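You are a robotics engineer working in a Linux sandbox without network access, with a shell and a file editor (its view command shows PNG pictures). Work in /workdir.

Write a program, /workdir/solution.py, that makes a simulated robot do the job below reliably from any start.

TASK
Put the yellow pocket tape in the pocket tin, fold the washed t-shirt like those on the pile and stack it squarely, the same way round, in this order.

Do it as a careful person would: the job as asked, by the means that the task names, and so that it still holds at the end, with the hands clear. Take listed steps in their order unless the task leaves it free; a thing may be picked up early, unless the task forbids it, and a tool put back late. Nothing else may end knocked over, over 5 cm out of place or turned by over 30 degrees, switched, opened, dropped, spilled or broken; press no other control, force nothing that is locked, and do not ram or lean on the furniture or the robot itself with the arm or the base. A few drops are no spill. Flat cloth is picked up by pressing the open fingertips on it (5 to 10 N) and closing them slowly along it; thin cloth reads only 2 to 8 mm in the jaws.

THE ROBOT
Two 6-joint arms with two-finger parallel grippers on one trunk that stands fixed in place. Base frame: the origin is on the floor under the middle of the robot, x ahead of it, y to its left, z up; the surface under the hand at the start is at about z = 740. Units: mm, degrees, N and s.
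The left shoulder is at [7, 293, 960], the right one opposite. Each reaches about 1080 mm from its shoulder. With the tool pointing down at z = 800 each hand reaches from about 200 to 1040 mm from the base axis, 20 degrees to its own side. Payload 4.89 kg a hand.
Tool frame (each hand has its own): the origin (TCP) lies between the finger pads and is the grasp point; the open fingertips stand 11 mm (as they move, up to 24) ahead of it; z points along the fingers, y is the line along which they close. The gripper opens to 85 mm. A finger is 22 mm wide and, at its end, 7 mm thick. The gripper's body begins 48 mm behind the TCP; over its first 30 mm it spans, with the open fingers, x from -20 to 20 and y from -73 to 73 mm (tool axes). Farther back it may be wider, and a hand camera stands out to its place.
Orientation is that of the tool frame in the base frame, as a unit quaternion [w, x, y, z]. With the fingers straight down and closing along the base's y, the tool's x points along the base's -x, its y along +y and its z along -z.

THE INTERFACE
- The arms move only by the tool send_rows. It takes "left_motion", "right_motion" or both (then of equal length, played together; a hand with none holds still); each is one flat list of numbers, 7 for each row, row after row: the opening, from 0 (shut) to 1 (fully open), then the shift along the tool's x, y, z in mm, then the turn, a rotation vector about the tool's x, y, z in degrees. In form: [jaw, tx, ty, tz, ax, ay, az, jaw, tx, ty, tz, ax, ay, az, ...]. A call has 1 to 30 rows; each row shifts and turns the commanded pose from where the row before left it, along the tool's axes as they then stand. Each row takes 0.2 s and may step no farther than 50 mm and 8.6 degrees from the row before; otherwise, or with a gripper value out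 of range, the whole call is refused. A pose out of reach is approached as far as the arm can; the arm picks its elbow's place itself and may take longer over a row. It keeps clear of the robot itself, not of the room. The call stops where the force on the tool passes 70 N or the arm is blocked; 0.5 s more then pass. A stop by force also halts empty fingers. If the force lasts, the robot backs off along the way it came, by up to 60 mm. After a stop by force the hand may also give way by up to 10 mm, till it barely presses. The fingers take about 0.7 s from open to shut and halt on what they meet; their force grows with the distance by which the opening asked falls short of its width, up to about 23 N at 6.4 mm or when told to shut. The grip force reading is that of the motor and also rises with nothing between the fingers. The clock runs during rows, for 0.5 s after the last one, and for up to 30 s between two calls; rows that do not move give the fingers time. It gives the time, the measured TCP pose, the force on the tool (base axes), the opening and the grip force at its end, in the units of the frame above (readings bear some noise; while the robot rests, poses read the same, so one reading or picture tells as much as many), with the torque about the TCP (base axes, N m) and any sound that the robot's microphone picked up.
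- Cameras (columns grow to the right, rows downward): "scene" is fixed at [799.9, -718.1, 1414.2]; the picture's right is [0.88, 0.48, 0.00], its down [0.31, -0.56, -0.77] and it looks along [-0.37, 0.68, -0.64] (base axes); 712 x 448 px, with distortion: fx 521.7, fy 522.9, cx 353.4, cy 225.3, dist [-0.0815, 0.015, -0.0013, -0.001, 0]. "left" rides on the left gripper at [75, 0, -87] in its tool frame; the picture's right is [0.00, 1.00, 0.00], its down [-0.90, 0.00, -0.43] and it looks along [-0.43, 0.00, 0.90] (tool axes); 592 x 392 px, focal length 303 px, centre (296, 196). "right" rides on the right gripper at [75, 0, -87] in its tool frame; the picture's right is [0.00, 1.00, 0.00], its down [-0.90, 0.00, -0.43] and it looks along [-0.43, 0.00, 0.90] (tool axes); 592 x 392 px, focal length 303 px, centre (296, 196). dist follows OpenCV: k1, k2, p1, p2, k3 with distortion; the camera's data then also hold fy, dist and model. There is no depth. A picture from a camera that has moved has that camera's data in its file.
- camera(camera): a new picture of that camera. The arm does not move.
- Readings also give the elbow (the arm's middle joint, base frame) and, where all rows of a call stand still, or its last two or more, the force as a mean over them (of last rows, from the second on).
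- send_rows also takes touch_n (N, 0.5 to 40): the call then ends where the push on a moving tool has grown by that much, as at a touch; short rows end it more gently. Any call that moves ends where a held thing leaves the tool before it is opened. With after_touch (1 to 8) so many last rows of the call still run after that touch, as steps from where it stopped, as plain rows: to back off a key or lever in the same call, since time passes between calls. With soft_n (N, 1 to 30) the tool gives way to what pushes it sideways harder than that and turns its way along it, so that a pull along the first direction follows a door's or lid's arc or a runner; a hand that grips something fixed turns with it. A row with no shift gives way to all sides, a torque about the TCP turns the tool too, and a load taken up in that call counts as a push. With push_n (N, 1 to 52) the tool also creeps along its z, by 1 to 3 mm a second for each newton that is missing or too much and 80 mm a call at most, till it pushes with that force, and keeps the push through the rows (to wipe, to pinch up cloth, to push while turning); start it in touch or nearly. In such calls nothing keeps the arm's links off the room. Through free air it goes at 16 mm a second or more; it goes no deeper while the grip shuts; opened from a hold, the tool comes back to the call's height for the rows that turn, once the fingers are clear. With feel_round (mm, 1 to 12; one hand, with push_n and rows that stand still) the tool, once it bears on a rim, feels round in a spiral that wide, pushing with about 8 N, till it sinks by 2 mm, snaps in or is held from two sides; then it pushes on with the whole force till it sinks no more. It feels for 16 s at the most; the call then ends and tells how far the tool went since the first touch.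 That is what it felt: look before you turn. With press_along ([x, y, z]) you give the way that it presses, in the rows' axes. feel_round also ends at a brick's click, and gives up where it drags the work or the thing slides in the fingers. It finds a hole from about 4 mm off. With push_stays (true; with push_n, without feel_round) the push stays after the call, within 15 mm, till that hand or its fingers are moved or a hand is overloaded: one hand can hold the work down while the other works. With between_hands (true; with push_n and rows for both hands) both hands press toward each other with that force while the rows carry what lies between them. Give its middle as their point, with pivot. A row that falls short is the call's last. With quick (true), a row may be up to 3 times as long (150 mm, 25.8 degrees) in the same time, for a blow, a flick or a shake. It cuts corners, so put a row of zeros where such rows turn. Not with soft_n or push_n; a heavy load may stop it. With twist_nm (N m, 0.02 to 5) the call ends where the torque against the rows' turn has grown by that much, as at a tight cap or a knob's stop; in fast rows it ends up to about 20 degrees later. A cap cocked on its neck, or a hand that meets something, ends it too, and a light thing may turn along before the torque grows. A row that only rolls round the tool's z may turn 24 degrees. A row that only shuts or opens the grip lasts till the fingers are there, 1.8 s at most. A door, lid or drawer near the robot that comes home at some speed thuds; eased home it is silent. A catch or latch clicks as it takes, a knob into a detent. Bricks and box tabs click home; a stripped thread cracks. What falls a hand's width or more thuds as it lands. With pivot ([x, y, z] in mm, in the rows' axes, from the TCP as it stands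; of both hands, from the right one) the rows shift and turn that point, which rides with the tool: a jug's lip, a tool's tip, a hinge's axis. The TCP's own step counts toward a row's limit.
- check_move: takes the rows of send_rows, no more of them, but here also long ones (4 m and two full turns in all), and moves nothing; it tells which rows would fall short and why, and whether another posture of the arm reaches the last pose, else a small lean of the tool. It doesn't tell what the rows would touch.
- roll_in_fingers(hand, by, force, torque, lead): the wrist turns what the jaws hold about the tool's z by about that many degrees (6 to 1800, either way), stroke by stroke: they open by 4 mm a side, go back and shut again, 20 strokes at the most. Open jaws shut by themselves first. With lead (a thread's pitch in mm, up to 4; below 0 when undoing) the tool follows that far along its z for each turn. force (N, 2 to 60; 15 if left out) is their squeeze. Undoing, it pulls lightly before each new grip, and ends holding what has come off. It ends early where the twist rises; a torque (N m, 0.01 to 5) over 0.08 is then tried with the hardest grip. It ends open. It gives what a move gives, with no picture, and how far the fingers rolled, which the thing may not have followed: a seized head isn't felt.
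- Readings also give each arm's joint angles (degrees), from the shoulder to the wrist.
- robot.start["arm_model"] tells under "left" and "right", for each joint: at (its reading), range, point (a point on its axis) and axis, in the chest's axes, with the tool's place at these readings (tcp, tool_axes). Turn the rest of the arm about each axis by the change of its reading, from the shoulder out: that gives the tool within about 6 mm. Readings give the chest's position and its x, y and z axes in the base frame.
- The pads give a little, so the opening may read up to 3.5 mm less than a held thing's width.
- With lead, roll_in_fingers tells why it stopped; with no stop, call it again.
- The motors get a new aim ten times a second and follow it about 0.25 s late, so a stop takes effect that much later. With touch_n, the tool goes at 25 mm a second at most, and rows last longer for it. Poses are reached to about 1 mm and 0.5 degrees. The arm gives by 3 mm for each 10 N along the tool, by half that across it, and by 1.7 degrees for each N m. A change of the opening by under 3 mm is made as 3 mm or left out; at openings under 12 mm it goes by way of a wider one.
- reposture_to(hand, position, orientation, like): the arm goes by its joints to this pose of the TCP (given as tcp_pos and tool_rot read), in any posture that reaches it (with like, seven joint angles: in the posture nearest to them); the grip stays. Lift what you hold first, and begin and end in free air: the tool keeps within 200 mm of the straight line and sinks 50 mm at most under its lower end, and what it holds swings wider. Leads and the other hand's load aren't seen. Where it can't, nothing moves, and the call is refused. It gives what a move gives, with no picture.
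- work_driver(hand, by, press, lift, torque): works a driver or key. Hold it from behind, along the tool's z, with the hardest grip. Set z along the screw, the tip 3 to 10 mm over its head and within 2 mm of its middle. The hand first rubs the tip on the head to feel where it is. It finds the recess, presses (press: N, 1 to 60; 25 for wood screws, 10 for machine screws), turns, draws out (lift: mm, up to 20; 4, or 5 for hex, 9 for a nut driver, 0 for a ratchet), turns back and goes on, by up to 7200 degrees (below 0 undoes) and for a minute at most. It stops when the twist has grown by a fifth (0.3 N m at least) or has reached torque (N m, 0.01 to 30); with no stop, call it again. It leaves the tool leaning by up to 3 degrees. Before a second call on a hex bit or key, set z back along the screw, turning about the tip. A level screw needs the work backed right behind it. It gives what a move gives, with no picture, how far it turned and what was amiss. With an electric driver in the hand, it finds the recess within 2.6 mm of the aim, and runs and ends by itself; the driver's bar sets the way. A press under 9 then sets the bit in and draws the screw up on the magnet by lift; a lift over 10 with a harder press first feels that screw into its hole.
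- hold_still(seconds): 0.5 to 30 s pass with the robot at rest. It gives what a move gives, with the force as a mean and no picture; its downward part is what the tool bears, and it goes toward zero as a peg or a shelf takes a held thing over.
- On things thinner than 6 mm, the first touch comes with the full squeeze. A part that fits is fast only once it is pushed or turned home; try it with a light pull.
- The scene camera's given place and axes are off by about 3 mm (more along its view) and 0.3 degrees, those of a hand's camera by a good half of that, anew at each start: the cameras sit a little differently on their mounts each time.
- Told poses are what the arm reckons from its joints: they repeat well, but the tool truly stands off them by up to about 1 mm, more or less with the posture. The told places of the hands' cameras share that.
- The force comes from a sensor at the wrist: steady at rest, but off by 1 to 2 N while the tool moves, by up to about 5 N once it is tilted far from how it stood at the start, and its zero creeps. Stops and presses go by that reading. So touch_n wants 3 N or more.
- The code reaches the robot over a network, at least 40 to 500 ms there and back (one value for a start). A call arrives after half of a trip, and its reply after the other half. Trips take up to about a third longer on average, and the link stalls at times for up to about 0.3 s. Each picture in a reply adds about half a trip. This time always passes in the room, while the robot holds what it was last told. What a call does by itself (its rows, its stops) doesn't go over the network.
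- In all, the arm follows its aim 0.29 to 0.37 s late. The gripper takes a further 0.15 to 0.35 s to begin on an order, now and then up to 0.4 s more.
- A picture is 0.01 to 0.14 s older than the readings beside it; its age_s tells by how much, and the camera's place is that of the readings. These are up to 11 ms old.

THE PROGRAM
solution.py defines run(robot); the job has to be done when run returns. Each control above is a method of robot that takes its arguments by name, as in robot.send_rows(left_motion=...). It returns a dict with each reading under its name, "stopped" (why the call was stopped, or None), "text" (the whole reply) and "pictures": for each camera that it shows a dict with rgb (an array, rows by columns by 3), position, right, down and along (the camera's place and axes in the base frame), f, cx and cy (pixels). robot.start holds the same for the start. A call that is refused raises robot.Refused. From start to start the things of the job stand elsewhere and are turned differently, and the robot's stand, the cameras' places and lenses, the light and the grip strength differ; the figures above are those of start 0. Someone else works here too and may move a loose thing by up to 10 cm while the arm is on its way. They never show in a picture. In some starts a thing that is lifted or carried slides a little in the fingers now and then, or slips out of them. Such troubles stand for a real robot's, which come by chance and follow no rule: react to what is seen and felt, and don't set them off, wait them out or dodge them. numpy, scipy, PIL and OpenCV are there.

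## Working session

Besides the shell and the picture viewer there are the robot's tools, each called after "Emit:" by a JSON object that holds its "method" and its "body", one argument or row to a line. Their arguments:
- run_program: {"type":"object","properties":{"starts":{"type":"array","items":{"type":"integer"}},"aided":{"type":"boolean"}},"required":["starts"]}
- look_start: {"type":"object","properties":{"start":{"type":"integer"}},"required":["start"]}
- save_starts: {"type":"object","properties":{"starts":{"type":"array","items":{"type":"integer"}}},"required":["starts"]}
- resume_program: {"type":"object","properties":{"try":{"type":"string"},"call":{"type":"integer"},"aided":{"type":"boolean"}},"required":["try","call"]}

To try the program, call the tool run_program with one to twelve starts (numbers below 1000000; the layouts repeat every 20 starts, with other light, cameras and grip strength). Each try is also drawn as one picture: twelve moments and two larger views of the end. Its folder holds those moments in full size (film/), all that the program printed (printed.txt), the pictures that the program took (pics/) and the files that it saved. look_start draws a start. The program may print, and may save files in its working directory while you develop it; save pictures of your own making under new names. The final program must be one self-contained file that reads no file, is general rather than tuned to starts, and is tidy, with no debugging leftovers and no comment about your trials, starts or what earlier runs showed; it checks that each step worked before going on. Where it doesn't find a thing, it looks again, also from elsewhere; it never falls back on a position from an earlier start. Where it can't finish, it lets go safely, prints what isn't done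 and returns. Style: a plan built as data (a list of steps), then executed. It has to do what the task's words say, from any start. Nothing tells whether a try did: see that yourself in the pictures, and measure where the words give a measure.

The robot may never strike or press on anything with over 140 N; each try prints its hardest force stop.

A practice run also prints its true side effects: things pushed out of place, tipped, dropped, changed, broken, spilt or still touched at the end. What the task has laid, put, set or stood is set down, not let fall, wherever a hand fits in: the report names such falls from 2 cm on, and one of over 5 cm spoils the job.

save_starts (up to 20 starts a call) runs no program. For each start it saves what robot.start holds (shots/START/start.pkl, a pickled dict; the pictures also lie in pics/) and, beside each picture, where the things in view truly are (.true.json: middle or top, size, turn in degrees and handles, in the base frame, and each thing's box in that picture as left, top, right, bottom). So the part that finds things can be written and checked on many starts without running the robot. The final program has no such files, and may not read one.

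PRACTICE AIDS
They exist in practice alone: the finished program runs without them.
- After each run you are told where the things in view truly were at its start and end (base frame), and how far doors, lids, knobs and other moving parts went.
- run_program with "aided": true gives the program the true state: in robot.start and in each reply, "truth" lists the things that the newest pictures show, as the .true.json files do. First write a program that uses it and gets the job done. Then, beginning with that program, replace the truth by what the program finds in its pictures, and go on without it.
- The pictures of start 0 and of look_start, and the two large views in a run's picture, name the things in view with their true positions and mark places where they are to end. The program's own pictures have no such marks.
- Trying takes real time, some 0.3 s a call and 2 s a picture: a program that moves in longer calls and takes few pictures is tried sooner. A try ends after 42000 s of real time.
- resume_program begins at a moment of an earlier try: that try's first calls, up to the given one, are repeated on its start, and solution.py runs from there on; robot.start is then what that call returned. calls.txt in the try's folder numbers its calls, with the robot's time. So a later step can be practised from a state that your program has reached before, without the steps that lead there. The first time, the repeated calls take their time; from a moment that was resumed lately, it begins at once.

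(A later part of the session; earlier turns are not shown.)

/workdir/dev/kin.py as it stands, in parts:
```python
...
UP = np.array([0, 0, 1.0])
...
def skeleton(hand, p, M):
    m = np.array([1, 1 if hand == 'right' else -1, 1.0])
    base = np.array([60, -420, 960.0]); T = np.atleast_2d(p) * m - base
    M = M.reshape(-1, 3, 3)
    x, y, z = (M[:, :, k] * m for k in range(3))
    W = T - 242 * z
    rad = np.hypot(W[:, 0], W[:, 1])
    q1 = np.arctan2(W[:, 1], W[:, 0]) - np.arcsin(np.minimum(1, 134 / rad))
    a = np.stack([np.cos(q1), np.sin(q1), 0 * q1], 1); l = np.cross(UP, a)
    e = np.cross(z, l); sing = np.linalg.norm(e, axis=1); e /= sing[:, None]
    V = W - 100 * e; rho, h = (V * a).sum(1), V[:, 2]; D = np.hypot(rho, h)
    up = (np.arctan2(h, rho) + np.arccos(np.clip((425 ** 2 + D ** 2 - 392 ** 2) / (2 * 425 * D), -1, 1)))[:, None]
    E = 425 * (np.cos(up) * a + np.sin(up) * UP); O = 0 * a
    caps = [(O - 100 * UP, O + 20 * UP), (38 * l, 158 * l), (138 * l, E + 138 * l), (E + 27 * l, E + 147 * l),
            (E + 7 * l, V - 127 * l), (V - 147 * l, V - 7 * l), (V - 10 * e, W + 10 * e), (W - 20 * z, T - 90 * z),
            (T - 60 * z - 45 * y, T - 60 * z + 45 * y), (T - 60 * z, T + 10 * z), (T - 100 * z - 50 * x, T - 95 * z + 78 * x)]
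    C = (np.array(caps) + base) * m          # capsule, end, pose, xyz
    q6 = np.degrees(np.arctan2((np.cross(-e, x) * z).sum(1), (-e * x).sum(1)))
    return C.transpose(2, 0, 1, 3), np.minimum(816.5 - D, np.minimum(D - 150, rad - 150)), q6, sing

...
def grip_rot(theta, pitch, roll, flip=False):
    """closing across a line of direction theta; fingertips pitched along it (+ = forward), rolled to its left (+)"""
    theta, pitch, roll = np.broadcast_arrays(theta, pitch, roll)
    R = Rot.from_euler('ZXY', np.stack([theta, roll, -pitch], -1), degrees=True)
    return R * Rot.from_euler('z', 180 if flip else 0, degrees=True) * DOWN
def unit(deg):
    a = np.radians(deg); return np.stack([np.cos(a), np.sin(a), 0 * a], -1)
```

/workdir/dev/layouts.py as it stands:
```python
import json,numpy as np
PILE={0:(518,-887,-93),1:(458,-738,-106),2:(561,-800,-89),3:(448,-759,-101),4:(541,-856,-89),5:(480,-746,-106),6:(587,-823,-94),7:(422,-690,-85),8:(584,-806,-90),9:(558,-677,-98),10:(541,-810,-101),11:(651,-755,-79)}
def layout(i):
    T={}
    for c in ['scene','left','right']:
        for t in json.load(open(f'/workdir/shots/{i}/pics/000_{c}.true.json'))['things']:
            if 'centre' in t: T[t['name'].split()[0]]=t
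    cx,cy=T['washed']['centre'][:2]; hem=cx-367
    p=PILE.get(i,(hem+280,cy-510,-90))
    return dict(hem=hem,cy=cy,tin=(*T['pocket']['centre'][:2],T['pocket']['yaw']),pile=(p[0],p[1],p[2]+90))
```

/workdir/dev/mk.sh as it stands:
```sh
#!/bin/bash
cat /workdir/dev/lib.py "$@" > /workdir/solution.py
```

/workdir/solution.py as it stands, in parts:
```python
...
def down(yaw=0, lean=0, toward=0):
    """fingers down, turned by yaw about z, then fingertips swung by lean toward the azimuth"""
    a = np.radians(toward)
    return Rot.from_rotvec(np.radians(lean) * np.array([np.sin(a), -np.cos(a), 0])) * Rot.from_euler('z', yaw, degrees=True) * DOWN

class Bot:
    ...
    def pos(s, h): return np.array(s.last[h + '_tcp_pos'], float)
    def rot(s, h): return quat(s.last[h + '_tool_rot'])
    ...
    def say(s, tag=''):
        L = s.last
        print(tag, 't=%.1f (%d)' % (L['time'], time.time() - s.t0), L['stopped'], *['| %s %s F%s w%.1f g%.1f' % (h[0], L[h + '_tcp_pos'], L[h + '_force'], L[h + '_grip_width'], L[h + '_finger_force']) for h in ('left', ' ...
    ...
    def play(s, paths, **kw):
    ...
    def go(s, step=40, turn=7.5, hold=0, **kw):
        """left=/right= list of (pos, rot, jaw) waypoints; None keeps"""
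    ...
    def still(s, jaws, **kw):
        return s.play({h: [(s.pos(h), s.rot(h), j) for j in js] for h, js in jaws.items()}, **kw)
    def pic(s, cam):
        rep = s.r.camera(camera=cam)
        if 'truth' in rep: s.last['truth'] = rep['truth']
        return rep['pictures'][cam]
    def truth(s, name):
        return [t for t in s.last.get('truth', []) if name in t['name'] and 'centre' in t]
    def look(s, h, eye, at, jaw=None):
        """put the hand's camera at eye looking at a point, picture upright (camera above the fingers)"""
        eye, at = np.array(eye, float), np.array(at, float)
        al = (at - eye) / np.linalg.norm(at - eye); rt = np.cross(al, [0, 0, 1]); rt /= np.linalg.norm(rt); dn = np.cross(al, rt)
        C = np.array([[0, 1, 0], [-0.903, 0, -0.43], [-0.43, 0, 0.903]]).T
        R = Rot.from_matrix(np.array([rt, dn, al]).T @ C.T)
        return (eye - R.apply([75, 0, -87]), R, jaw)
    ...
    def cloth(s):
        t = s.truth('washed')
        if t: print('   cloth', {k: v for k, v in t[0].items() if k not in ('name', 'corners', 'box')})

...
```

```bash
cd /workdir; cat > dev/plan.py <<'E'

from scipy.optimize import minimize
def rect(c, ang, a, b):
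    u, n = unit(ang)[:2], unit(ang + 90)[:2]
    return np.array([c[:2] + i * a / 2 * u + j * b / 2 * n for i, j in ((1, 1), (-1, 1), (-1, -1), (1, -1))])
def sep(P, Q):
    best = -1e9
    for A, B in ((P, Q), (Q, P)):
        for k in range(4):
            d = A[(k + 1) % 4] - A[k]; n = np.array([d[1], -d[0]]) / np.linalg.norm(d); best = max(best, ((B - A[k]) @ n).min())
    return best
def pen(a, t): return (np.maximum(0, t - np.asarray(a)) ** 2).sum()
def interp(K, t): return np.stack([np.interp(t, np.arange(len(K)), K[:, k]) for k in range(K.shape[1])], 1)
class Line:
    """two hands holding a line; keys are rows of x, y, h, theta, roll left, roll right"""
    def __init__(s, span, pl, pr, flip=False): s.span, s.pl, s.pr, s.flip = span, pl, pr, flip
    def poses(s, K):
        C = K[:, :3] + [0, 0, 746]; u = unit(K[:, 3]) * s.span / 2
        return C - u, grip_rot(K[:, 3], s.pl, K[:, 4]), C + u, grip_rot(K[:, 3], s.pr, K[:, 5], s.flip)
    def margins(s, K):
        a, A, b, B = s.poses(interp(K, np.arange(0, len(K) - 0.9, 0.5)))
        return margins(a, A.as_matrix(), b, B.as_matrix())[0]
    def run(s, b, K, step=35, hold=0):
        t = np.linspace(0, len(K) - 1, 60 * len(K)); a, A, c, C = s.poses(interp(K, t))
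        ang = lambda R: np.degrees((R[:-1].inv() * R[1:]).magnitude())
        d = np.max([np.linalg.norm(np.diff(a, axis=0), axis=1) / step, np.linalg.norm(np.diff(c, axis=0), axis=1) / step, ang(A) / 7, ang(C) / 7], 0)
        d = np.r_[0, np.cumsum(d + 1e-9)]; n = int(np.ceil(d[-1])) + 2
        w = np.r_[1 / 3, 2 / 3, np.ones(max(0, n - 4)), 2 / 3, 1 / 3]; w = np.cumsum(w) / w.sum() * d[-1]
        a, A, c, C = s.poses(interp(K, np.r_[np.interp(w, d, t), [t[-1]] * hold]))
        return b.play({'left': [(a[i], A[i], 0) for i in range(len(a))], 'right': [(c[i], C[i], 0) for i in range(len(a))]})
def room(S, L):
    return [sep(S, rect(np.array(L['tin']), L['tin'][2], 130, 100)), sep(S, rect(np.array(L['pile']), L['pile'][2], 385, 305)), S[:, 0].min() - L['hem'] + 35, L['hem'] + 762 - S[:, 0].max()]
def side_keys(v, L, P):
    x, y, th, pL, pR = v[:5]; r = v[5:11].reshape(3, 2); mid = v[11:14]
    c = np.array([x, y, 0]); n = unit(th + 90); c0 = np.array([L['hem'] + 333, L['cy'] + 143, 0])
    K = np.array([[*c0[:2], 20, 0, 0, 0], [*(c0 + c + 111 * n)[:2] / 2 + mid[:2], 230, th / 2 + mid[2], *r[0]], [*(c + 111 * n)[:2], 545, th, *r[1]],
                  [*(c - 143 * n)[:2], 291, th, *r[2]], [*(c + 113 * n)[:2], 35, th, P['roll'], P['roll']], [*(c + 143 * n)[:2], 32, th, P['roll'], P['roll']]])
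    return Line(605, pL, pR), K
def plan_sides(L, P):
    def cost(v):
        line, K = side_keys(v, L, P); x, y, th = v[:3]; c = np.array([x, y, 766]); n = unit(th + 90)
        mc = Line(226, v[14], v[15], True).margins(np.array([[x, y, 20, th - 90, 0, 0], [x, y, 200, th - 90, 0, 0]]))
        return pen(line.margins(K), 30) + pen(mc, 30) + pen(room(rect(c, th, 690, 290), L), 25) + 0.2 * (v[3:5] ** 2).sum() + 0.02 * (v[5:11] ** 2).sum() + 0.002 * (v[11:13] ** 2).sum() + .02 * v[13] ** 2 + 0.2 * (v[14:] ** 2).sum()
    r = min((minimize(cost, np.r_[L['hem'] + 340, L['cy'], th, 0, 15, np.zeros(11)], method='BFGS', options=dict(maxiter=50, eps=0.05)) for th in (-30, -55)), key=lambda r: r.fun)
    line, K = side_keys(r.x, L, P); print('sides', r.fun, np.round(r.x), np.round(line.margins(K).min(0)))
    return r.x[:3], line, K
def cross_keys(v, S, P):
    x, y, ph, pL, pR = v[:5]; u = unit(ph); e = np.array([x, y, 0]); c0 = np.array([*S[:2], 0])
    K = np.array([[*c0[:2], 20, S[2] - 90, 0, 0], [*(c0 + e + 360 * u)[:2] / 2, 200, (S[2] + ph) / 2 - 90, *v[5:7]], [*(e + 360 * u)[:2], 390, ph - 90, *v[7:9]],
                  [*(e + 20 * u)[:2], 50, ph - 90, P['roll2'], P['roll2']], [x, y, 42, ph - 90, P['roll2'], P['roll2']]])
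    return Line(226, pL, pR, True), K
def plan_cross(L, S, P, want):
    def cost(v):
        line, K = cross_keys(v, S, P); c = np.r_[v[:2], 0] + 182 * unit(v[2])
        return pen(line.margins(K), 25) + pen(room(rect(c, v[2], 370, 290), L), 25) + 0.2 * (v[3:5] ** 2).sum() + 0.02 * (v[5:9] ** 2).sum() + 0.002 * ((v[:2] - want[:2]) ** 2).sum() + 0.2 * (v[2] - want[2]) ** 2
    r = minimize(cost, np.r_[want, np.zeros(6)], method='BFGS', options=dict(maxiter=60, eps=0.05))
    line, K = cross_keys(r.x, S, P); print('cross', r.fun, np.round(r.x), np.round(line.margins(K).min(0)))
    return r.x[:3], line, K

def pinch(b, spots, opening=0.5, z=742, push=7):
    def low(R):
        M = R.as_matrix(); return (11 + 13 * np.sqrt(1 - opening ** 2)) * -M[2, 2] + 11 * abs(M[2, 0])
    b.go(**{h: [(np.r_[p[:2], z + 90], R, opening), (np.r_[p[:2], z + low(R) + 20], R, opening)] for h, (p, R) in spots.items()}, step=45)
    b.go(**{h: (np.r_[p[:2], z + low(R) + 4], R, opening) for h, (p, R) in spots.items()}, step=10); b.say('above')
    n = int(round(opening / 0.125))
    b.still({h: [opening] * 4 + list(np.linspace(opening, 0, n + 1)[1:]) + [0] for h in spots}, push_n=push); b.say('shut')
def release(b, hands, opening=0.4):
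    b.still({h: [opening] for h in hands}); b.say('open')
    b.go(**{h: [(b.pos(h) - b.rot(h).apply([0, 0, 35]),), (b.pos(h) - b.rot(h).apply([0, 0, 35]) + [0, 0, 70],)] for h in hands}, step=35); b.say('off')
def topview(b, x, y, z=1130):
    b.go(right=([x + 40, y, z], down(0, 25.5, 180), 1), step=48, turn=8.4); return b.pic('right')
def tape_aided(b):
    t = b.truth('tape')[0]; tin = b.truth('tin')[0]
    yaw = (t['yaw'] + 45) % 90 - 45; p = t['centre'][:2]
    b.go(left=[(p + [860], down(yaw), .95), (p + [766],)], step=45); b.still({'left': [.5]}); b.say('tape')
    yaw = (tin['yaw'] + 90 + 90) % 180 - 90; q = tin['centre'][:2]
    b.go(left=[(p + [830],), (q + [830], down(yaw)), (q + [776],)]); b.go(left=(q + [760],), step=3, touch_n=4); b.say('set')
    b.still({'left': [.78]}); b.go(left=(q + [900],)); b.say('tape done')
def layout_aided(b):
    sh = b.truth('washed')[0]; cx, cy = sh['centre'][:2]; tin = b.truth('tin')[0]
    topview(b, cx - 140, cy - 500); p = max(b.truth('folded'), key=lambda t: t['centre'][2]); b.pic('scene')
    return dict(hem=cx - 367, cy=cy, tin=(*tin['centre'][:2], tin['yaw']), pile=(*p['centre'][:2], p['yaw'] + 90))
def glide(b, K, flip, step=35, hold=0):
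    """right hand through rows of x, y, z, theta, pitch, roll"""
    K = np.array(K, float); R = grip_rot(K[:, 3], K[:, 4], K[:, 5], flip)
    print('   reach', np.round(skeleton('right', K[:, :3], R.as_matrix())[1]))
    return b.go(right=[(K[i, :3], R[i], 0) for i in range(len(K))], step=step, hold=hold)
E
cat > dev/e6.py <<'E'

VAR = {(288, 157): dict(roll=0, roll2=0, how='T1', op=1.0), (292, 149): dict(roll=-25, roll2=25, how='T1', op=0.5),
       (269, 178): dict(roll=0, roll2=25, how='hang'), (322, 275): dict(roll=-25, roll2=25, how='drag'),
       (383, 127): dict(roll=0, roll2=0, how='mid'), (394, 154): dict(roll=-25, roll2=0, how='drag')}
def run(robot):
    import os; print(os.getcwd())
    b = Bot(robot)
    P = VAR[tuple(int(v) for v in b.truth('tape')[0]['centre'][:2])]; print(P)
    L = layout_aided(b); tape_aided(b)
    S, line, K = plan_sides(L, P)
    a, A, c, C = line.poses(K)
    b.go(left=(a[0] + [0, 60, 100], A[0]), right=(c[0] + [0, 0, 150], C[0]), step=48)
    pinch(b, {'left': (a[0], A[0]), 'right': (c[0], C[0])})
    line.run(b, K[:3], 40, 3); b.say('up'); b.pic('scene'); b.cloth()
    line.run(b, K[2:4], 35); b.say('rev'); b.pic('scene'); b.cloth()
    line.run(b, K[3:], 35); b.say('laid')
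    release(b, ['left', 'right'])
    b.go(left=([450, 250, 1000], down(0)), step=48); topview(b, *S[:2], 1170); b.cloth(); b.say('strip')
    u, n = unit(S[2]), unit(S[2] + 90)
    pile = np.array([*L['pile'][:2], 799 + 4]); ph = L['pile'][2]; up, npl = unit(ph), unit(ph + 90); Z = UP
    watch = b.look('left', [pile[0] + 120, max(pile[1] + 620, -200), 1100], pile + [0, 0, 100], 1)
    def see(tag): b.say(tag); b.pic('left'); b.cloth()
    def mid_carry(p0, th0):
        e = pile - 181 * up
        glide(b, [[*p0[:2], 950, th0 - 90, 0, 0], [*(p0 * .6 + .4 * (e + 350 * up))[:2], 1190, (th0 + ph) / 2 - 90, 0, 10], [*(e + 350 * up + 390 * Z), ph - 90, 0, 25]], True, 40, 2)
        b.go(left=watch, step=48, turn=8.4); see('hang')
        glide(b, [[*(e + 175 * up + 215 * Z), ph - 90, 0, 25]], True); see('half')
        glide(b, [[*(e + 15 * up + 55 * Z), ph - 90, 0, 25], [*(e + 42 * Z), ph - 90, 0, 25]], True); see('laid')
    if P['how'] == 'T1':
        p0 = np.r_[S[:2], 0]
        pinch(b, {'right': (p0, grip_rot(S[2] - 90, 0, 0, True))}, P['op'], z=744)
        mid_carry(p0, S[2])
    else:
        E, line, K = plan_cross(L, S, P, np.array([L['hem'] + 200, L['cy'] - 120, -20 if P['how'] == 'drag' else -30]))
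        a, A, c, C = line.poses(K)
        b.go(left=(a[0] + [0, 30, 130], A[0]), right=(c[0] + [0, 0, 130], C[0]), step=48)
        pinch(b, {'left': (a[0], A[0]), 'right': (c[0], C[0])}, z=745)
        line.run(b, K[:3], 40, 2); b.say('up'); b.pic('scene'); b.cloth()
        line.run(b, K[2:], 35); b.say('laid')
        release(b, ['left', 'right'] if P['how'] == 'mid' else ['left'])
        g = pile - 181 * up - 113 * npl; p0 = c[-1]; r2 = P['roll2']
        if P['how'] == 'mid':
            b.go(left=([450, 250, 1000], down(0)), step=48); topview(b, *(np.r_[E[:2], 0] + 180 * unit(E[2]))[:2]); b.cloth()
            p0 = np.r_[E[:2], 0] + 30 * unit(E[2])
            pinch(b, {'right': (p0, grip_rot(E[2] - 90, 0, 0, True))}, 0.5, z=750)
            mid_carry(p0, E[2])
        elif P['how'] == 'hang':
            b.go(left=watch, step=48, turn=8.4); see('packet')
            d0, d = unit(E[2] + 32), unit(ph + 32)
            glide(b, [[*(p0 + 60 * d0 + 200 * Z), E[2] - 70, 20, 10]], True); see('lift')
            glide(b, [[*(p0 + 130 * d0 + 450 * Z), E[2] - 58, 32, 15], [*(g + 410 * d + 470 * Z), ph - 58, 32, 30]], True, 40, 2); see('hang')
            glide(b, [[*(g + 200 * d + 240 * Z), ph - 65, 25, 25]], True); see('half')
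            glide(b, [[*(g + 15 * d + 55 * Z), ph - 90, 0, 25], [*(g + 42 * Z), ph - 90, 0, 25]], True); see('laid')
        else:
            b.go(left=watch, step=48, turn=8.4); see('packet')
            glide(b, [[*(p0 * .8 + g * .2)[:2], 890, E[2] - 90, 10, 25], [*(p0 * .5 + g * .5)[:2] + [30, -30], 880, E[2] - 90, 10, 25]], True); see('half')
            glide(b, [[*(g + 42 * Z), ph - 90, 0, 25]], True); see('laid')
    release(b, ['right'])
    topview(b, *pile[:2], 1100); see('end')
E
dev/mk.sh dev/kin.py dev/plan.py dev/e6.py
cat > dev/t.py <<'E'
exec(open('solution.py').read()); exec(open('dev/layouts.py').read())
for i in (1,5,7,3,10,15):
    L=layout(i); P=dict(roll=-25,roll2=25); t=time.time()
    S,line,K=plan_sides(L,P); plan_cross(L,S,P,np.array([L['hem'] + 200, L['cy'] - 120, -20])); print(time.time()-t)
    pile=np.array([*L['pile'][:2],803]); b=Bot.__new__(Bot); w=b.look('left', [pile[0] + 120, max(pile[1] + 620, -200), 1100], pile + [0, 0, 100], 1)
    g=pile+[-181,-113,42]
    print(w[0], margins(w[0],w[1].as_matrix(),pile+[170,0,390],grip_rot(-90,0,25,True).as_matrix()), margins(w[0],w[1].as_matrix(),np.array([L['hem']+160,L['cy']-230,790]),grip_rot(-90,0,25,True).as_matrix())[0])
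E
python3 dev/t.py
```

```text
sides 7.199211723791442 [ 544. -234.  -55.   -0.    2.   -0.   -0.   -0.   17.   -0.   -0.   -0.
   -0.   -0.   -0.   -0.] [ 75. 111.  30.]
cross 89.24800044063069 [ 458. -227.   -8.   -1.    3.   16.   -0.   45.    0.] [71. 24. 30.]
18.565775394439697
[ 559.61716044 -212.97800441 1038.07060563] (array([[311.81805414, 102.21710799, 197.50139559]]), array([-149.87657525]), array([-135.25888155])) [[254.20327144 102.21710799 -48.52662542]]
sides 6.030252809230618 [ 539. -202.  -98.    0.   -0.   -0.   -8.   11.    4.   -0.   -0.    5.
    2.    8.   -2.    1.] [73. 30. 30.]
cross 295.3920868307021 [ 386. -376.    1.    2.  -25.   13.   -0.   51.    7.] [29. 23. 25.]
13.220929622650146
[ 581.61716044 -220.97800441 1038.07060563] (array([[329.25462226,  78.87453372, 180.48591628]]), array([-149.57256413]), array([-134.14636721])) [[265.92115347  78.87453372 -48.52662542]]
sides 11.595050450350467 [ 558. -199.  -51.   -0.    1.   -0.   -0.   -0.   24.   -0.   -0.   -0.
   -0.   -0.   -0.   -0.] [ 74. 126.  30.]
cross 195.73918997121922 [ 457. -342.    6.    9.   -3.   -1.   -0.   43.    1.] [99. 24. 40.]
13.821134567260742
[ 523.61716044 -164.97800441 1038.07060563] (array([[302.45669709, 152.55947194, 238.88893803]]), array([-143.95238478]), array([-134.63577997])) [[259.55202337 152.55947194 -48.52662542]]
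sides 24.039327242255748 [ 567. -287.  -48.   -1.    3.    4.   -1.   -0.   29.    8.   -0.  -15.
  -15.   10.   -1.   -0.] [62. 88. 30.]
cross 125.59262636085334 [ 460. -274.   -1.   -1.   -2.    9.   -0.   47.    3.] [80. 25. 23.]
17.38808536529541
[ 549.61716044 -233.97800441 1038.07060563] (array([[292.52583797, 102.24527365, 193.90396755]]), array([-153.29815288]), array([-137.49918327])) [[237.37553839 102.24527365 -48.52662542]]
sides 15.961963119522087 [ 591. -215.  -64.    1.    7.   -0.    1.    2.   17.    0.   -0.   10.
    5.    1.   -1.   -0.] [34. 83. 29.]
cross 125.9929717045762 [ 410. -160.  -16.    4.    4.   16.    0.   28.   10.] [77. 25. 25.]
14.731065273284912
[ 642.61716044 -284.97800441 1038.07060563] (array([[338.91297087,  -3.62809484, 111.7607159 ]]), array([-153.72910032]), array([-134.06739809])) [[265.24973874  -3.62809484  14.13410737]]
sides 72.93320644843502 [ 605. -122.  -88.   -1.   18.   -0.   -1.    6.    3.   -0.   -0.   25.
   14.    3.   -1.   -0.] [73. 30. 29.]
cross 57.06091890785935 [ 426. -171.  -17.    4.    3.   11.   -1.   34.    9.] [59. 25. 25.]
17.49622654914856
[ 669.61716044 -124.97800441 1038.07060563] (array([[417.98803359,  13.14489811, 156.57012695]]), array([-114.5354564]), array([-121.68657761])) [[316.07144376  13.14489811  16.11112119]]
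```

```bash
cd /workdir; sed -i 's/np.minimum(D - 150, rad - 150)/np.minimum(D - 125, rad - 150)/' dev/kin.py
sed -i "s/890, E\[2\] - 90, 10, 25\]/890, E[2] - 90, 10, 10]/; s/880, E\[2\] - 90, 10, 25\]/880, E[2] - 90, 10, 10]/; s/max(pile\[1\] + 620, -200)/max(pile[1] + 660, -120)/" dev/e6.py; dev/mk.sh dev/kin.py dev/plan.py dev/e6.py
```

```text
(no output)
```

Emit:
{"method": "run_program", "body": {
  "starts": [1,5,7,3,10,15],
  "aided": true
}}

```text
start 1: the program ran to its end; ended at 96 s after 38 calls; force stops 0; side effects: none; picture: runs/007_start1/film.png
truly, at the start (base frame, mm): yellow pocket tape middle [288.0, 157.0, 753.0], turned -133.0 degrees; pocket tin top [535.0, 206.0, 743.0], turned -91.0 degrees; washed orange crew t-shirt middle [605.0, -190.0, 742.0], its own corners (two of the hem, then the upper outer ends) [[238.0, 59.0, 742.0], [238.0, -439.0, 742.0], [787.0, -552.0, 741.0], [787.0, 172.0, 741.0]], the middle of its top edge [918.0, -190.0, 742.0], 100% lying open; pocket tin middle [535.0, 206.0, 754.0], turned -1.0 degrees
truly, at the end (base frame, mm): yellow pocket tape middle [535.0, 206.0, 757.0], turned -1.0 degrees; pocket tin top [535.0, 206.0, 743.0], turned -91.0 degrees; washed orange crew t-shirt middle [432.0, -730.0, 824.0], its own corners (two of the hem, then the upper outer ends) [[562.0, -751.0, 800.0], [545.0, -747.0, 823.0], [500.0, -692.0, 813.0], [525.0, -790.0, 835.0]], the middle of its top edge [562.0, -776.0, 809.0], 20% lying open; folded orange crew t-shirt middle [458.0, -738.0, 789.0], turned -106.0 degrees; folded orange crew t-shirt middle [464.0, -745.0, 769.0], turned -105.0 degrees; folded orange crew t-shirt middle [470.0, -737.0, 749.0], turned -108.0 degrees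; pocket tin middle [535.0, 206.0, 754.0], turned -1.0 degrees
, 78.0, 742.0], [346.0, 12.0, 742.0], [769.0, -332.0, 741.0], [639.0, -444.0, 745.0]], 'lies_open': 0.51, 'neck': [763.0, -507.0, 742.0]}
strip t=62.9 (983) None | l [450.0, 250.3, 999.3] F[0.2, -1.3, 0.5] w33.5 g0.1 | r [590.5, -237.2, 1170.2] F[0.4, 0.1, 0.0] w85.0 g0.1
above t=67.4 (1023) None | l [449.9, 250.3, 999.3] F[0.2, -1.0, 0.8] w33.5 g0.0 | r [550.3, -237.4, 759.0] F[-0.5, 0.1, 0.7] w85.0 g0.1
shut t=73.5 (1308) None | l [449.8, 250.4, 999.3] F[0.0, -1.2, 0.6] w33.5 g0.1 | r [550.4, -237.1, 768.4] F[-1.2, -0.9, 7.5] w7.4 g18.8
   reach [342. 235. 194.]
   !! left hand out of reach, approached as far as the arm can: row 14 (row 14: the arm can't take that pose from this posture; short by 24.0 mm and 6.0 degrees)
hang t=83.1 (1630) None | l [547.0, -123.4, 1034.4] F[-0.9, -3.5, 1.1] w81.5 g0.1 | r [621.7, -785.8, 1188.8] F[-0.6, -0.9, -1.3] w7.0 g18.2
   cloth {'centre': [636.0, -788.0, 1013.0], 'top_z': 1199.0, 'own_corners': [[561.0, -754.0, 800.0], [628.0, -766.0, 875.0], [660.0, -739.0, 956.0], [643.0, -819.0, 920.0]], 'lies_open': 0.08, 'neck': [638.0, -795.0, 863.0]}
   reach [259.]
half t=86.0 (1726) None | l [546.9, -123.4, 1034.4] F[-1.0, -3.4, 0.9] w81.5 g0.0 | r [452.2, -736.7, 1018.2] F[-0.2, -1.3, -0.6] w7.0 g18.1
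   cloth {'centre': [511.0, -751.0, 874.0], 'top_z': 1029.0, 'own_corners': [[563.0, -756.0, 800.0], [565.0, -745.0, 812.0], [538.0, -706.0, 806.0], [573.0, -796.0, 826.0]], 'lies_open': 0.13, 'neck': [581.0, -776.0, 800.0]}
   reach [56. 40.]
laid t=89.0 (1833) None | l [547.0, -123.5, 1034.4] F[-1.0, -3.5, 1.0] w81.5 g0.1 | r [283.7, -688.4, 844.9] F[0.6, -1.8, 0.3] w7.0 g18.9
   cloth {'centre': [430.0, -730.0, 824.0], 'top_z': 869.0, 'own_corners': [[562.0, -750.0, 800.0], [544.0, -747.0, 824.0], [499.0, -692.0, 814.0], [523.0, -789.0, 836.0]], 'lies_open': 0.2, 'neck': [562.0, -775.0, 811.0]}
open t=90.8 (1890) None | l [547.0, -123.4, 1034.4] F[-1.0, -3.5, 0.7] w81.5 g0.1 | r [284.0, -688.2, 845.3] F[-0.3, -1.6, -0.1] w34.3 g0.1
off t=92.3 (1930) None | l [547.0, -123.3, 1034.4] F[-0.5, -3.6, 1.1] w81.5 g0.0 | r [269.2, -683.5, 946.2] F[-0.5, -1.1, -0.7] w34.3 g0.1
end t=95.5 (1942) None | l [547.2, -123.4, 1034.4] F[0.2, -3.1, 1.2] w81.5 g0.0 | r [497.9, -738.4, 1100.3] F[0.6, 0.2, 0.1] w85.0 g0.2
   cloth {'centre': [432.0, -730.0, 824.0], 'top_z': 872.0, 'own_corners': [[562.0, -751.0, 800.0], [545.0, -747.0, 823.0], [500.0, -692.0, 813.0], [525.0, -790.0, 835.0]], 'lies_open': 0.2, 'neck': [562.0, -776.0, 809.0]}

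start 5: the program ran to its end; ended at 104 s after 38 calls; force stops 0; side effects: none; picture: runs/007_start5/film.png
truly, at the start (base frame, mm): yellow pocket tape middle [292.0, 149.0, 753.0], turned 56.0 degrees; pocket tin top [521.0, 225.0, 743.0], turned -98.0 degrees; washed orange crew t-shirt middle [605.0, -190.0, 742.0], its own corners (two of the hem, then the upper outer ends) [[238.0, 59.0, 742.0], [238.0, -439.0, 742.0], [787.0, -552.0, 741.0], [787.0, 172.0, 741.0]], the middle of its top edge [918.0, -190.0, 742.0], 100% lying open; pocket tin middle [521.0, 225.0, 754.0], turned -8.0 degrees
truly, at the end (base frame, mm): yellow pocket tape middle [522.0, 226.0, 757.0], turned 172.0 degrees; pocket tin top [521.0, 225.0, 743.0], turned -98.0 degrees; washed orange crew t-shirt middle [477.0, -751.0, 825.0], its own corners (two of the hem, then the upper outer ends) [[615.0, -679.0, 800.0], [571.0, -771.0, 806.0], [547.0, -705.0, 830.0], [524.0, -827.0, 831.0]], the middle of its top edge [605.0, -853.0, 812.0], 20% lying open; folded orange crew t-shirt middle [480.0, -746.0, 789.0], turned -106.0 degrees; folded orange crew t-shirt middle [486.0, -753.0, 769.0], turned -105.0 degrees; folded orange crew t-shirt middle [492.0, -746.0, 749.0], turned -107.0 degrees
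, 0.0, 0.9] w33.6 g0.1 | r [651.8, -524.5, 880.1] F[-0.7, -1.3, 1.1] w34.4 g0.1
   cloth {'centre': [549.0, -239.0, 747.0], 'top_z': 765.0, 'own_corners': [[652.0, 115.0, 742.0], [564.0, 128.0, 741.0], [616.0, -419.0, 741.0], [448.0, -414.0, 745.0]], 'lies_open': 0.52, 'neck': [499.0, -545.0, 742.0]}
strip t=67.0 (1110) None | l [450.6, 251.0, 1001.4] F[0.1, -1.0, 0.0] w33.6 g0.1 | r [579.2, -201.9, 1170.4] F[-0.7, -1.5, 1.5] w84.7 g0.0
above t=71.6 (1156) None | l [450.5, 251.0, 1001.4] F[-0.4, -0.8, 0.3] w33.6 g0.1 | r [539.0, -202.5, 770.0] F[0.0, 0.3, 0.6] w42.0 g0.0
shut t=80.0 (1542) None | l [450.4, 251.0, 1001.5] F[-0.3, -0.9, 0.2] w33.6 g0.0 | r [539.4, -202.2, 767.7] F[-0.4, -1.2, 7.9] w6.8 g10.2
   reach [345. 223. 177.]
hang t=90.7 (1854) None | l [584.0, -181.5, 1040.9] F[-4.0, 2.0, 4.2] w85.1 g0.0 | r [642.3, -791.5, 1191.6] F[0.2, 1.4, -2.6] w5.1 g23.1
   cloth {'centre': [656.0, -806.0, 993.0], 'top_z': 1182.0, 'own_corners': [[629.0, -687.0, 800.0], [603.0, -772.0, 851.0], [703.0, -766.0, 933.0], [663.0, -869.0, 938.0]], 'lies_open': 0.09, 'neck': [716.0, -860.0, 846.0]}
   reach [276.]
half t=93.5 (1928) None | l [583.7, -181.5, 1040.7] F[-3.5, 1.7, 4.2] w85.1 g0.0 | r [473.9, -745.3, 1018.6] F[0.9, 1.7, -1.7] w5.1 g22.6
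   cloth {'centre': [545.0, -769.0, 862.0], 'top_z': 1009.0, 'own_corners': [[629.0, -685.0, 800.0], [571.0, -776.0, 800.0], [608.0, -726.0, 833.0], [588.0, -819.0, 827.0]], 'lies_open': 0.14, 'neck': [673.0, -843.0, 786.0]}
   reach [72. 55.]
laid t=96.4 (2007) None | l [583.7, -181.6, 1040.8] F[-3.5, 2.0, 4.3] w85.1 g0.0 | r [306.0, -696.2, 845.4] F[1.9, 1.0, -1.5] w5.1 g22.7
   cloth {'centre': [475.0, -750.0, 825.0], 'top_z': 860.0, 'own_corners': [[615.0, -679.0, 800.0], [571.0, -771.0, 807.0], [545.0, -705.0, 832.0], [522.0, -826.0, 833.0]], 'lies_open': 0.19, 'neck': [605.0, -854.0, 818.0]}
open t=98.4 (2064) None | l [583.7, -181.4, 1040.8] F[-3.5, 1.9, 4.2] w85.1 g0.0 | r [306.2, -696.4, 845.3] F[0.7, 0.9, -1.6] w34.0 g0.1
off t=100.0 (2089) None | l [583.7, -181.3, 1040.7] F[-3.7, 2.2, 3.8] w85.1 g0.0 | r [292.0, -691.4, 946.9] F[0.7, 1.0, -1.6] w34.0 g0.1
end t=103.1 (2097) None | l [583.7, -181.3, 1040.8] F[-3.6, 2.0, 4.1] w85.1 g0.1 | r [519.9, -746.9, 1100.4] F[-0.7, -1.4, 0.6] w85.1 g0.1
   cloth {'centre': [477.0, -751.0, 825.0], 'top_z': 859.0, 'own_corners': [[615.0, -679.0, 800.0], [571.0, -771.0, 806.0], [547.0, -705.0, 830.0], [524.0, -827.0, 831.0]], 'lies_open': 0.2, 'neck': [605.0, -853.0, 812.0]}

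start 7: the program crashed; ended at 81 s after 30 calls; force stops 0; side effects: wj crew tee is still touched; picture: runs/007_start7/film.png
truly, at the start (base frame, mm): yellow pocket tape middle [269.0, 178.0, 753.0], turned 36.0 degrees; pocket tin top [487.0, 229.0, 743.0], turned -126.0 degrees; washed orange crew t-shirt middle [605.0, -190.0, 742.0], its own corners (two of the hem, then the upper outer ends) [[238.0, 59.0, 742.0], [238.0, -439.0, 742.0], [788.0, -552.0, 741.0], [787.0, 172.0, 741.0]], the middle of its top edge [919.0, -190.0, 742.0], 100% lying open; pocket tin middle [487.0, 229.0, 754.0], turned -36.0 degrees
truly, at the end (base frame, mm): yellow pocket tape middle [487.0, 228.0, 757.0], turned 54.0 degrees; pocket tin top [487.0, 229.0, 743.0], turned -126.0 degrees; washed orange crew t-shirt middle [613.0, -209.0, 752.0], its own corners (two of the hem, then the upper outer ends) [[453.0, 89.0, 742.0], [361.0, 41.0, 742.0], [778.0, -266.0, 741.0], [663.0, -393.0, 745.0]], the middle of its top edge [793.0, -444.0, 742.0], 48% lying open; folded orange crew t-shirt middle [422.0, -690.0, 789.0], turned -85.0 degrees; folded orange crew t-shirt middle [437.0, -685.0, 749.0], turned -87.0 degrees; folded orange crew t-shirt middle [431.0, -688.0, 769.0], turned -84.0 degrees; pocket tin middle [487.0, 229.0, 754.0], turned -36.0 degrees
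345.8, 777.7] F[-0.5, 0.2, 1.0] w34.6 g0.1
off t=56.3 (999) None | l [478.8, 125.4, 882.0] F[0.4, 0.2, -0.6] w33.9 g0.1 | r [860.7, -345.6, 883.3] F[-0.2, 0.1, -0.4] w34.6 g0.1
   cloth {'centre': [603.0, -209.0, 747.0], 'top_z': 765.0, 'own_corners': [[409.0, 105.0, 742.0], [335.0, 45.0, 742.0], [783.0, -278.0, 741.0], [664.0, -402.0, 745.0]], 'lies_open': 0.51, 'neck': [791.0, -456.0, 742.0]}
strip t=61.2 (1015) None | l [451.0, 249.2, 1000.9] F[0.3, 0.5, 0.2] w33.9 g0.0 | r [597.9, -199.6, 1171.0] F[-0.9, -0.1, 0.0] w85.1 g0.0
cross 482.3530553118341 [ 381. -371.    6.   15.  -26.   -1.   -0.   25.   23.] [52. 26. 67.]
above t=71.2 (1070) None | l [645.9, -128.3, 773.5] F[-0.3, 0.3, 0.3] w42.9 g0.2 | r [470.7, -270.4, 773.2] F[-0.6, 0.6, 0.1] w42.9 g0.1
shut t=79.6 (1475) None | l [645.0, -129.2, 770.0] F[1.5, -0.8, 7.8] w7.0 g16.3 | r [473.5, -267.3, 766.1] F[-1.1, 0.6, 5.7] w0.3 g0.6
up t=81.1 (1534) stopped in row 4 (right hand): the held thing left the tool; the commanded pose is now the measured one | l [663.7, -136.9, 825.7] F[0.2, 0.3, -0.3] w7.0 g16.0 | r [516.9, -308.2, 827.9] F[-1.2, 1.4, -0.2] w0.0 g0.1
   cloth {'centre': [613.0, -209.0, 752.0], 'top_z': 819.0, 'own_corners': [[453.0, 89.0, 742.0], [361.0, 41.0, 742.0], [778.0, -266.0, 741.0], [663.0, -393.0, 745.0]], 'lies_open': 0.48, 'neck': [793.0, -444.0, 742.0]}
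Traceback (most recent call last):
  File "solution.py", line 257, in run
    line.run(b, K[2:], 35); b.say('laid')
    ~~~~~~~~^^^^^^^^^^^^^^
  File "solution.py", line 161, in run
    return b.play({'left': [(a[i], A[i], 0) for i in range(len(a))], 'right': [(c[i], C[i], 0) for i in range(len(a))]})
           ~~~~~~^^^^^^^^^^^^^^^^^^^^^^^^^^^^^^^^^^^^^^^^^^^^^^^^^^^^^^^^^^^^^^^^^^^^^^^^^^^^^^^^^^^^^^^^^^^^^^^^^^^^^^^
  File "solution.py", line 37, in play
    rep = s.take(s.r.send_rows(**{h + '_motion': s.rows(h, v[i:i + 30]) for h, v in paths.items()}, **kw))
                 ~~~~~~~~~~~~~^^^^^^^^^^^^^^^^^^^^^^^^^^^^^^^^^^^^^^^^^^^^^^^^^^^^^^^^^^^^^^^^^^^^^^^^^^^
Refused: row 1 steps farther than a row can; nothing moved

start 3: the program ran to its end; ended at 119 s after 43 calls; force stops 0; side effects: none; picture: runs/007_start3/film.png
truly, at the start (base frame, mm): yellow pocket tape middle [322.0, 275.0, 753.0], turned 62.0 degrees; pocket tin top [457.0, 156.0, 743.0], turned -64.0 degrees; washed orange crew t-shirt middle [605.0, -190.0, 742.0], its own corners (two of the hem, then the upper outer ends) [[238.0, 59.0, 742.0], [238.0, -439.0, 742.0], [788.0, -552.0, 741.0], [787.0, 172.0, 741.0]], the middle of its top edge [919.0, -190.0, 742.0], 100% lying open; pocket tin middle [457.0, 156.0, 754.0], turned 26.0 degrees
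truly, at the end (base frame, mm): washed orange crew t-shirt middle [328.0, -646.0, 788.0], its own corners (two of the hem, then the upper outer ends) [[405.0, -494.0, 746.0], [503.0, -618.0, 808.0], [429.0, -604.0, 811.0], [381.0, -600.0, 801.0]], the middle of its top edge [466.0, -583.0, 770.0], 28% lying open; folded orange crew t-shirt middle [447.0, -760.0, 789.0], turned -100.0 degrees; folded orange crew t-shirt middle [455.0, -772.0, 769.0], turned -100.0 degrees; folded orange crew t-shirt middle [461.0, -764.0, 749.0], turned -102.0 degrees
1126.0, 'own_corners': [[843.0, -178.0, 791.0], [788.0, -440.0, 776.0], [814.0, -307.0, 827.0], [813.0, -267.0, 868.0]], 'lies_open': 0.09, 'neck': [854.0, -263.0, 784.0]}
laid t=96.5 (1911) None | l [464.7, -120.0, 787.3] F[1.0, 0.2, -0.2] w6.4 g22.1 | r [440.9, -342.6, 788.3] F[0.0, 0.8, 0.8] w2.8 g17.1
open t=98.2 (1959) None | l [464.5, -120.2, 787.1] F[0.2, -0.1, 0.2] w34.4 g0.1 | r [441.0, -342.6, 788.2] F[-0.3, 0.9, 0.4] w2.8 g17.1
off t=99.8 (1998) None | l [449.2, -119.5, 889.4] F[-0.2, -0.6, 0.1] w34.4 g0.0 | r [441.0, -342.5, 788.2] F[-0.4, 0.5, 0.8] w2.8 g17.3
packet t=104.7 (2116) None | l [549.8, -195.9, 1038.9] F[1.8, -1.7, 2.1] w85.2 g0.0 | r [441.1, -342.6, 788.2] F[-0.9, 0.7, 0.4] w2.8 g17.4
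   cloth {'centre': [616.0, -248.0, 753.0], 'top_z': 793.0, 'own_corners': [[775.0, -167.0, 746.0], [734.0, -442.0, 749.0], [724.0, -299.0, 746.0], [679.0, -254.0, 746.0]], 'lies_open': 0.32, 'neck': [792.0, -263.0, 742.0]}
   reach [104. 106.]
half t=108.2 (2202) None | l [550.0, -194.9, 1039.1] F[2.8, -1.6, 2.4] w85.2 g0.0 | r [375.0, -619.8, 879.6] F[-0.2, 0.6, -0.3] w2.8 g17.5
   cloth {'centre': [458.0, -476.0, 763.0], 'top_z': 864.0, 'own_corners': [[550.0, -321.0, 745.0], [655.0, -579.0, 750.0], [574.0, -462.0, 746.0], [512.0, -446.0, 745.0]], 'lies_open': 0.29, 'neck': [613.0, -400.0, 742.0]}
   reach [175.]
laid t=111.1 (2279) None | l [550.0, -194.9, 1039.1] F[2.0, -1.4, 2.0] w85.2 g0.0 | r [247.6, -835.0, 846.0] F[-0.1, 1.2, 0.7] w2.8 g17.5
   cloth {'centre': [328.0, -647.0, 790.0], 'top_z': 838.0, 'own_corners': [[405.0, -494.0, 746.0], [503.0, -618.0, 809.0], [429.0, -604.0, 811.0], [381.0, -601.0, 802.0]], 'lies_open': 0.28, 'neck': [466.0, -583.0, 771.0]}
open t=113.2 (2332) None | l [550.0, -194.9, 1039.1] F[2.1, -0.8, 1.9] w85.2 g0.0 | r [247.9, -834.9, 845.8] F[-0.4, 0.2, 0.6] w33.6 g0.0
   !! right hand out of reach, approached as far as the arm can: row 1 (row 1: joint 6 at its end (1 is at the shoulder); short by 22.0 mm and 0.0 degrees)
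off t=114.3 (2356) None | l [550.0, -194.8, 1039.1] F[2.2, -1.3, 2.0] w85.2 g0.0 | r [244.6, -834.0, 857.8] F[-0.7, 0.8, 0.5] w33.6 g0.0
end t=118.3 (2365) None | l [549.9, -195.0, 1039.1] F[2.8, -1.6, 2.4] w85.2 g0.0 | r [486.0, -759.3, 1101.2] F[-0.2, -0.4, -0.6] w85.2 g0.1
   cloth {'centre': [328.0, -646.0, 788.0], 'top_z': 834.0, 'own_corners': [[405.0, -494.0, 746.0], [503.0, -618.0, 808.0], [429.0, -604.0, 811.0], [381.0, -600.0, 801.0]], 'lies_open': 0.28, 'neck': [466.0, -583.0, 770.0]}

start 10: the program crashed; ended at 47 s after 16 calls; force stops 0; side effects: none; picture: runs/007_start10/film.png
truly, at the start (base frame, mm): yellow pocket tape middle [383.0, 127.0, 753.0], turned -125.0 degrees; pocket tin top [539.0, 259.0, 743.0], turned -118.0 degrees; washed orange crew t-shirt middle [655.0, -240.0, 742.0], its own corners (two of the hem, then the upper outer ends) [[288.0, 9.0, 742.0], [288.0, -489.0, 742.0], [837.0, -602.0, 741.0], [837.0, 122.0, 741.0]], the middle of its top edge [968.0, -240.0, 742.0], 100% lying open; pocket tin middle [539.0, 259.0, 754.0], turned -28.0 degrees
truly, at the end (base frame, mm): yellow pocket tape middle [540.0, 258.0, 757.0], turned -28.0 degrees; pocket tin top [539.0, 259.0, 743.0], turned -118.0 degrees; washed orange crew t-shirt middle [655.0, -240.0, 742.0], its own corners (two of the hem, then the upper outer ends) [[288.0, 9.0, 742.0], [288.0, -489.0, 742.0], [837.0, -602.0, 741.0], [837.0, 122.0, 741.0]], the middle of its top edge [968.0, -240.0, 742.0], 100% lying open; pocket tin middle [539.0, 259.0, 754.0], turned -28.0 degrees
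done t=19.0 (43) None | l [539.1, 259.3, 900.0] F[-0.1, 0.1, -0.4] w66.6 g0.0 | r [555.7, -739.2, 1130.7] F[-0.7, 0.8, 0.2] w85.1 g0.1
sides 9.449450796669423 [ 567. -200.  -80.   -0.    7.   -0.   -2.   -0.    1.   -0.   -0.    9.
    2.    1.    0.   -0.] [33. 38. 30.]
   !! left hand out of reach, approached as far as the arm can: row 2 (row 2: the arm would meet the other arm; short by 24.0 mm and 0.0 degrees)
   !! left hand out of reach, approached as far as the arm can: row 1 (row 1: the arm would meet the other arm; short by 6.0 mm and 0.0 degrees)
above t=40.5 (115) None | l [318.4, -76.8, 840.6] F[-0.5, 0.4, 0.0] w42.2 g0.0 | r [923.3, -95.8, 824.1] F[0.1, -0.3, 0.1] w43.2 g0.1
shut t=44.3 (125) None | l [318.3, -76.9, 819.4] F[0.0, 0.0, 0.6] w0.0 g19.2 | r [926.4, -95.8, 798.1] F[-0.1, -0.4, 0.4] w0.0 g20.6
   !! left hand out of reach, approached as far as the arm can: row 1 (row 1: the arm would meet the other arm; short by 25.0 mm and 1.0 degrees)
up t=45.6 (135) None | l [319.9, -83.3, 797.6] F[-0.5, 0.3, 0.6] w0.0 g18.9 | r [925.3, -107.7, 775.2] F[0.2, -0.5, 0.6] w0.0 g20.7
   cloth {'centre': [655.0, -240.0, 742.0], 'top_z': 746.0, 'own_corners': [[288.0, 9.0, 742.0], [288.0, -489.0, 742.0], [837.0, -602.0, 741.0], [837.0, 122.0, 741.0]], 'lies_open': 1.0, 'neck': [968.0, -240.0, 742.0]}
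Traceback (most recent call last):
  File "solution.py", line 233, in run
    line.run(b, K[2:4], 35); b.say('rev'); b.pic('scene'); b.cloth()
    ~~~~~~~~^^^^^^^^^^^^^^^
  File "solution.py", line 161, in run
    return b.play({'left': [(a[i], A[i], 0) for i in range(len(a))], 'right': [(c[i], C[i], 0) for i in range(len(a))]})
           ~~~~~~^^^^^^^^^^^^^^^^^^^^^^^^^^^^^^^^^^^^^^^^^^^^^^^^^^^^^^^^^^^^^^^^^^^^^^^^^^^^^^^^^^^^^^^^^^^^^^^^^^^^^^^
  File "solution.py", line 37, in play
    rep = s.take(s.r.send_rows(**{h + '_motion': s.rows(h, v[i:i + 30]) for h, v in paths.items()}, **kw))
                 ~~~~~~~~~~~~~^^^^^^^^^^^^^^^^^^^^^^^^^^^^^^^^^^^^^^^^^^^^^^^^^^^^^^^^^^^^^^^^^^^^^^^^^^^
Refused: row 1 steps farther than a row can; nothing moved

start 15: the program ran to its end; ended at 122 s after 43 calls; force stops 0; side effects: none; picture: runs/007_start15/film.png
truly, at the start (base frame, mm): yellow pocket tape middle [394.0, 154.0, 753.0], turned -70.0 degrees; pocket tin top [596.0, 351.0, 743.0], turned -94.0 degrees; washed orange crew t-shirt middle [655.0, -140.0, 742.0], its own corners (two of the hem, then the upper outer ends) [[288.0, 109.0, 742.0], [288.0, -389.0, 742.0], [837.0, -502.0, 741.0], [837.0, 222.0, 741.0]], the middle of its top edge [968.0, -140.0, 742.0], 100% lying open; pocket tin middle [596.0, 351.0, 754.0], turned -4.0 degrees
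truly, at the end (base frame, mm): yellow pocket tape middle [596.0, 350.0, 757.0], turned -4.0 degrees; washed orange crew t-shirt middle [346.0, -544.0, 780.0], its own corners (two of the hem, then the upper outer ends) [[374.0, -381.0, 745.0], [499.0, -478.0, 759.0], [422.0, -473.0, 756.0], [411.0, -502.0, 761.0]], the middle of its top edge [454.0, -431.0, 761.0], 24% lying open; folded orange crew t-shirt middle [495.0, -689.0, 789.0], turned -60.0 degrees; folded orange crew t-shirt middle [503.0, -647.0, 769.0], turned -82.0 degrees; folded orange crew t-shirt middle [508.0, -641.0, 749.0], turned -85.0 degrees
101.7 (2118) None | l [412.5, -100.5, 790.0] F[0.2, -0.2, 0.1] w33.9 g0.1 | r [346.9, -315.6, 788.2] F[0.4, -0.1, 0.6] w3.2 g22.1
off t=103.3 (2171) None | l [413.4, -98.6, 894.1] F[-0.3, 0.0, -0.4] w33.9 g0.0 | r [347.0, -315.6, 788.2] F[0.3, -0.2, 0.5] w3.2 g22.2
   !! left hand out of reach, approached as far as the arm can: row 21 (row 21: joint 4 at its end (1 is at the shoulder); short by 3.0 mm and 3.0 degrees)
packet t=108.5 (2321) None | l [594.5, -87.3, 1037.9] F[-2.5, -0.2, -0.3] w83.2 g0.1 | r [346.9, -315.6, 788.2] F[0.4, -0.2, 0.5] w3.2 g22.5
   cloth {'centre': [529.0, -247.0, 753.0], 'top_z': 783.0, 'own_corners': [[697.0, -199.0, 745.0], [637.0, -415.0, 747.0], [630.0, -282.0, 755.0], [605.0, -282.0, 752.0]], 'lies_open': 0.29, 'neck': [691.0, -305.0, 742.0]}
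   reach [70. 89.]
half t=111.4 (2385) None | l [594.6, -87.0, 1038.2] F[-2.4, -0.4, -0.4] w83.2 g0.0 | r [366.0, -578.4, 879.4] F[0.1, 1.8, -0.4] w3.2 g22.5
   cloth {'centre': [434.0, -409.0, 766.0], 'top_z': 869.0, 'own_corners': [[498.0, -250.0, 745.0], [626.0, -431.0, 747.0], [522.0, -353.0, 755.0], [506.0, -374.0, 749.0]], 'lies_open': 0.26, 'neck': [579.0, -320.0, 742.0]}
   reach [177.]
   !! right hand out of reach, approached as far as the arm can: row 6 (row 6: joint 6 at its end (1 is at the shoulder); short by 24.0 mm and 4.0 degrees)
laid t=114.4 (2457) None | l [594.5, -87.3, 1038.1] F[-2.4, -0.5, -0.2] w83.2 g0.1 | r [330.9, -757.6, 850.1] F[0.1, 2.7, -0.2] w2.3 g37.3
   cloth {'centre': [348.0, -546.0, 783.0], 'top_z': 848.0, 'own_corners': [[374.0, -381.0, 745.0], [499.0, -478.0, 763.0], [421.0, -473.0, 760.0], [411.0, -501.0, 765.0]], 'lies_open': 0.24, 'neck': [454.0, -429.0, 776.0]}
open t=116.1 (2513) None | l [594.5, -87.1, 1038.1] F[-2.4, -0.7, -0.8] w83.2 g0.1 | r [330.9, -757.6, 850.1] F[0.4, 1.5, -0.3] w34.5 g0.1
   !! right hand out of reach, approached as far as the arm can: row 2 (row 2: joint 6 at its end (1 is at the shoulder); short by 19.0 mm and 1.0 degrees)
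off t=117.3 (2536) None | l [594.5, -87.1, 1038.0] F[-2.3, -0.3, -0.1] w83.2 g0.0 | r [326.2, -758.0, 865.7] F[0.1, 1.1, -0.3] w34.5 g0.0
end t=120.9 (2545) None | l [594.6, -86.9, 1038.1] F[-2.5, 0.1, -0.1] w83.2 g0.1 | r [533.3, -647.2, 1100.6] F[-0.7, -1.2, 1.0] w85.3 g0.1
   cloth {'centre': [346.0, -544.0, 780.0], 'top_z': 837.0, 'own_corners': [[374.0, -381.0, 745.0], [499.0, -478.0, 759.0], [422.0, -473.0, 756.0], [411.0, -502.0, 761.0]], 'lies_open': 0.24, 'neck': [454.0, -431.0, 761.0]}
```

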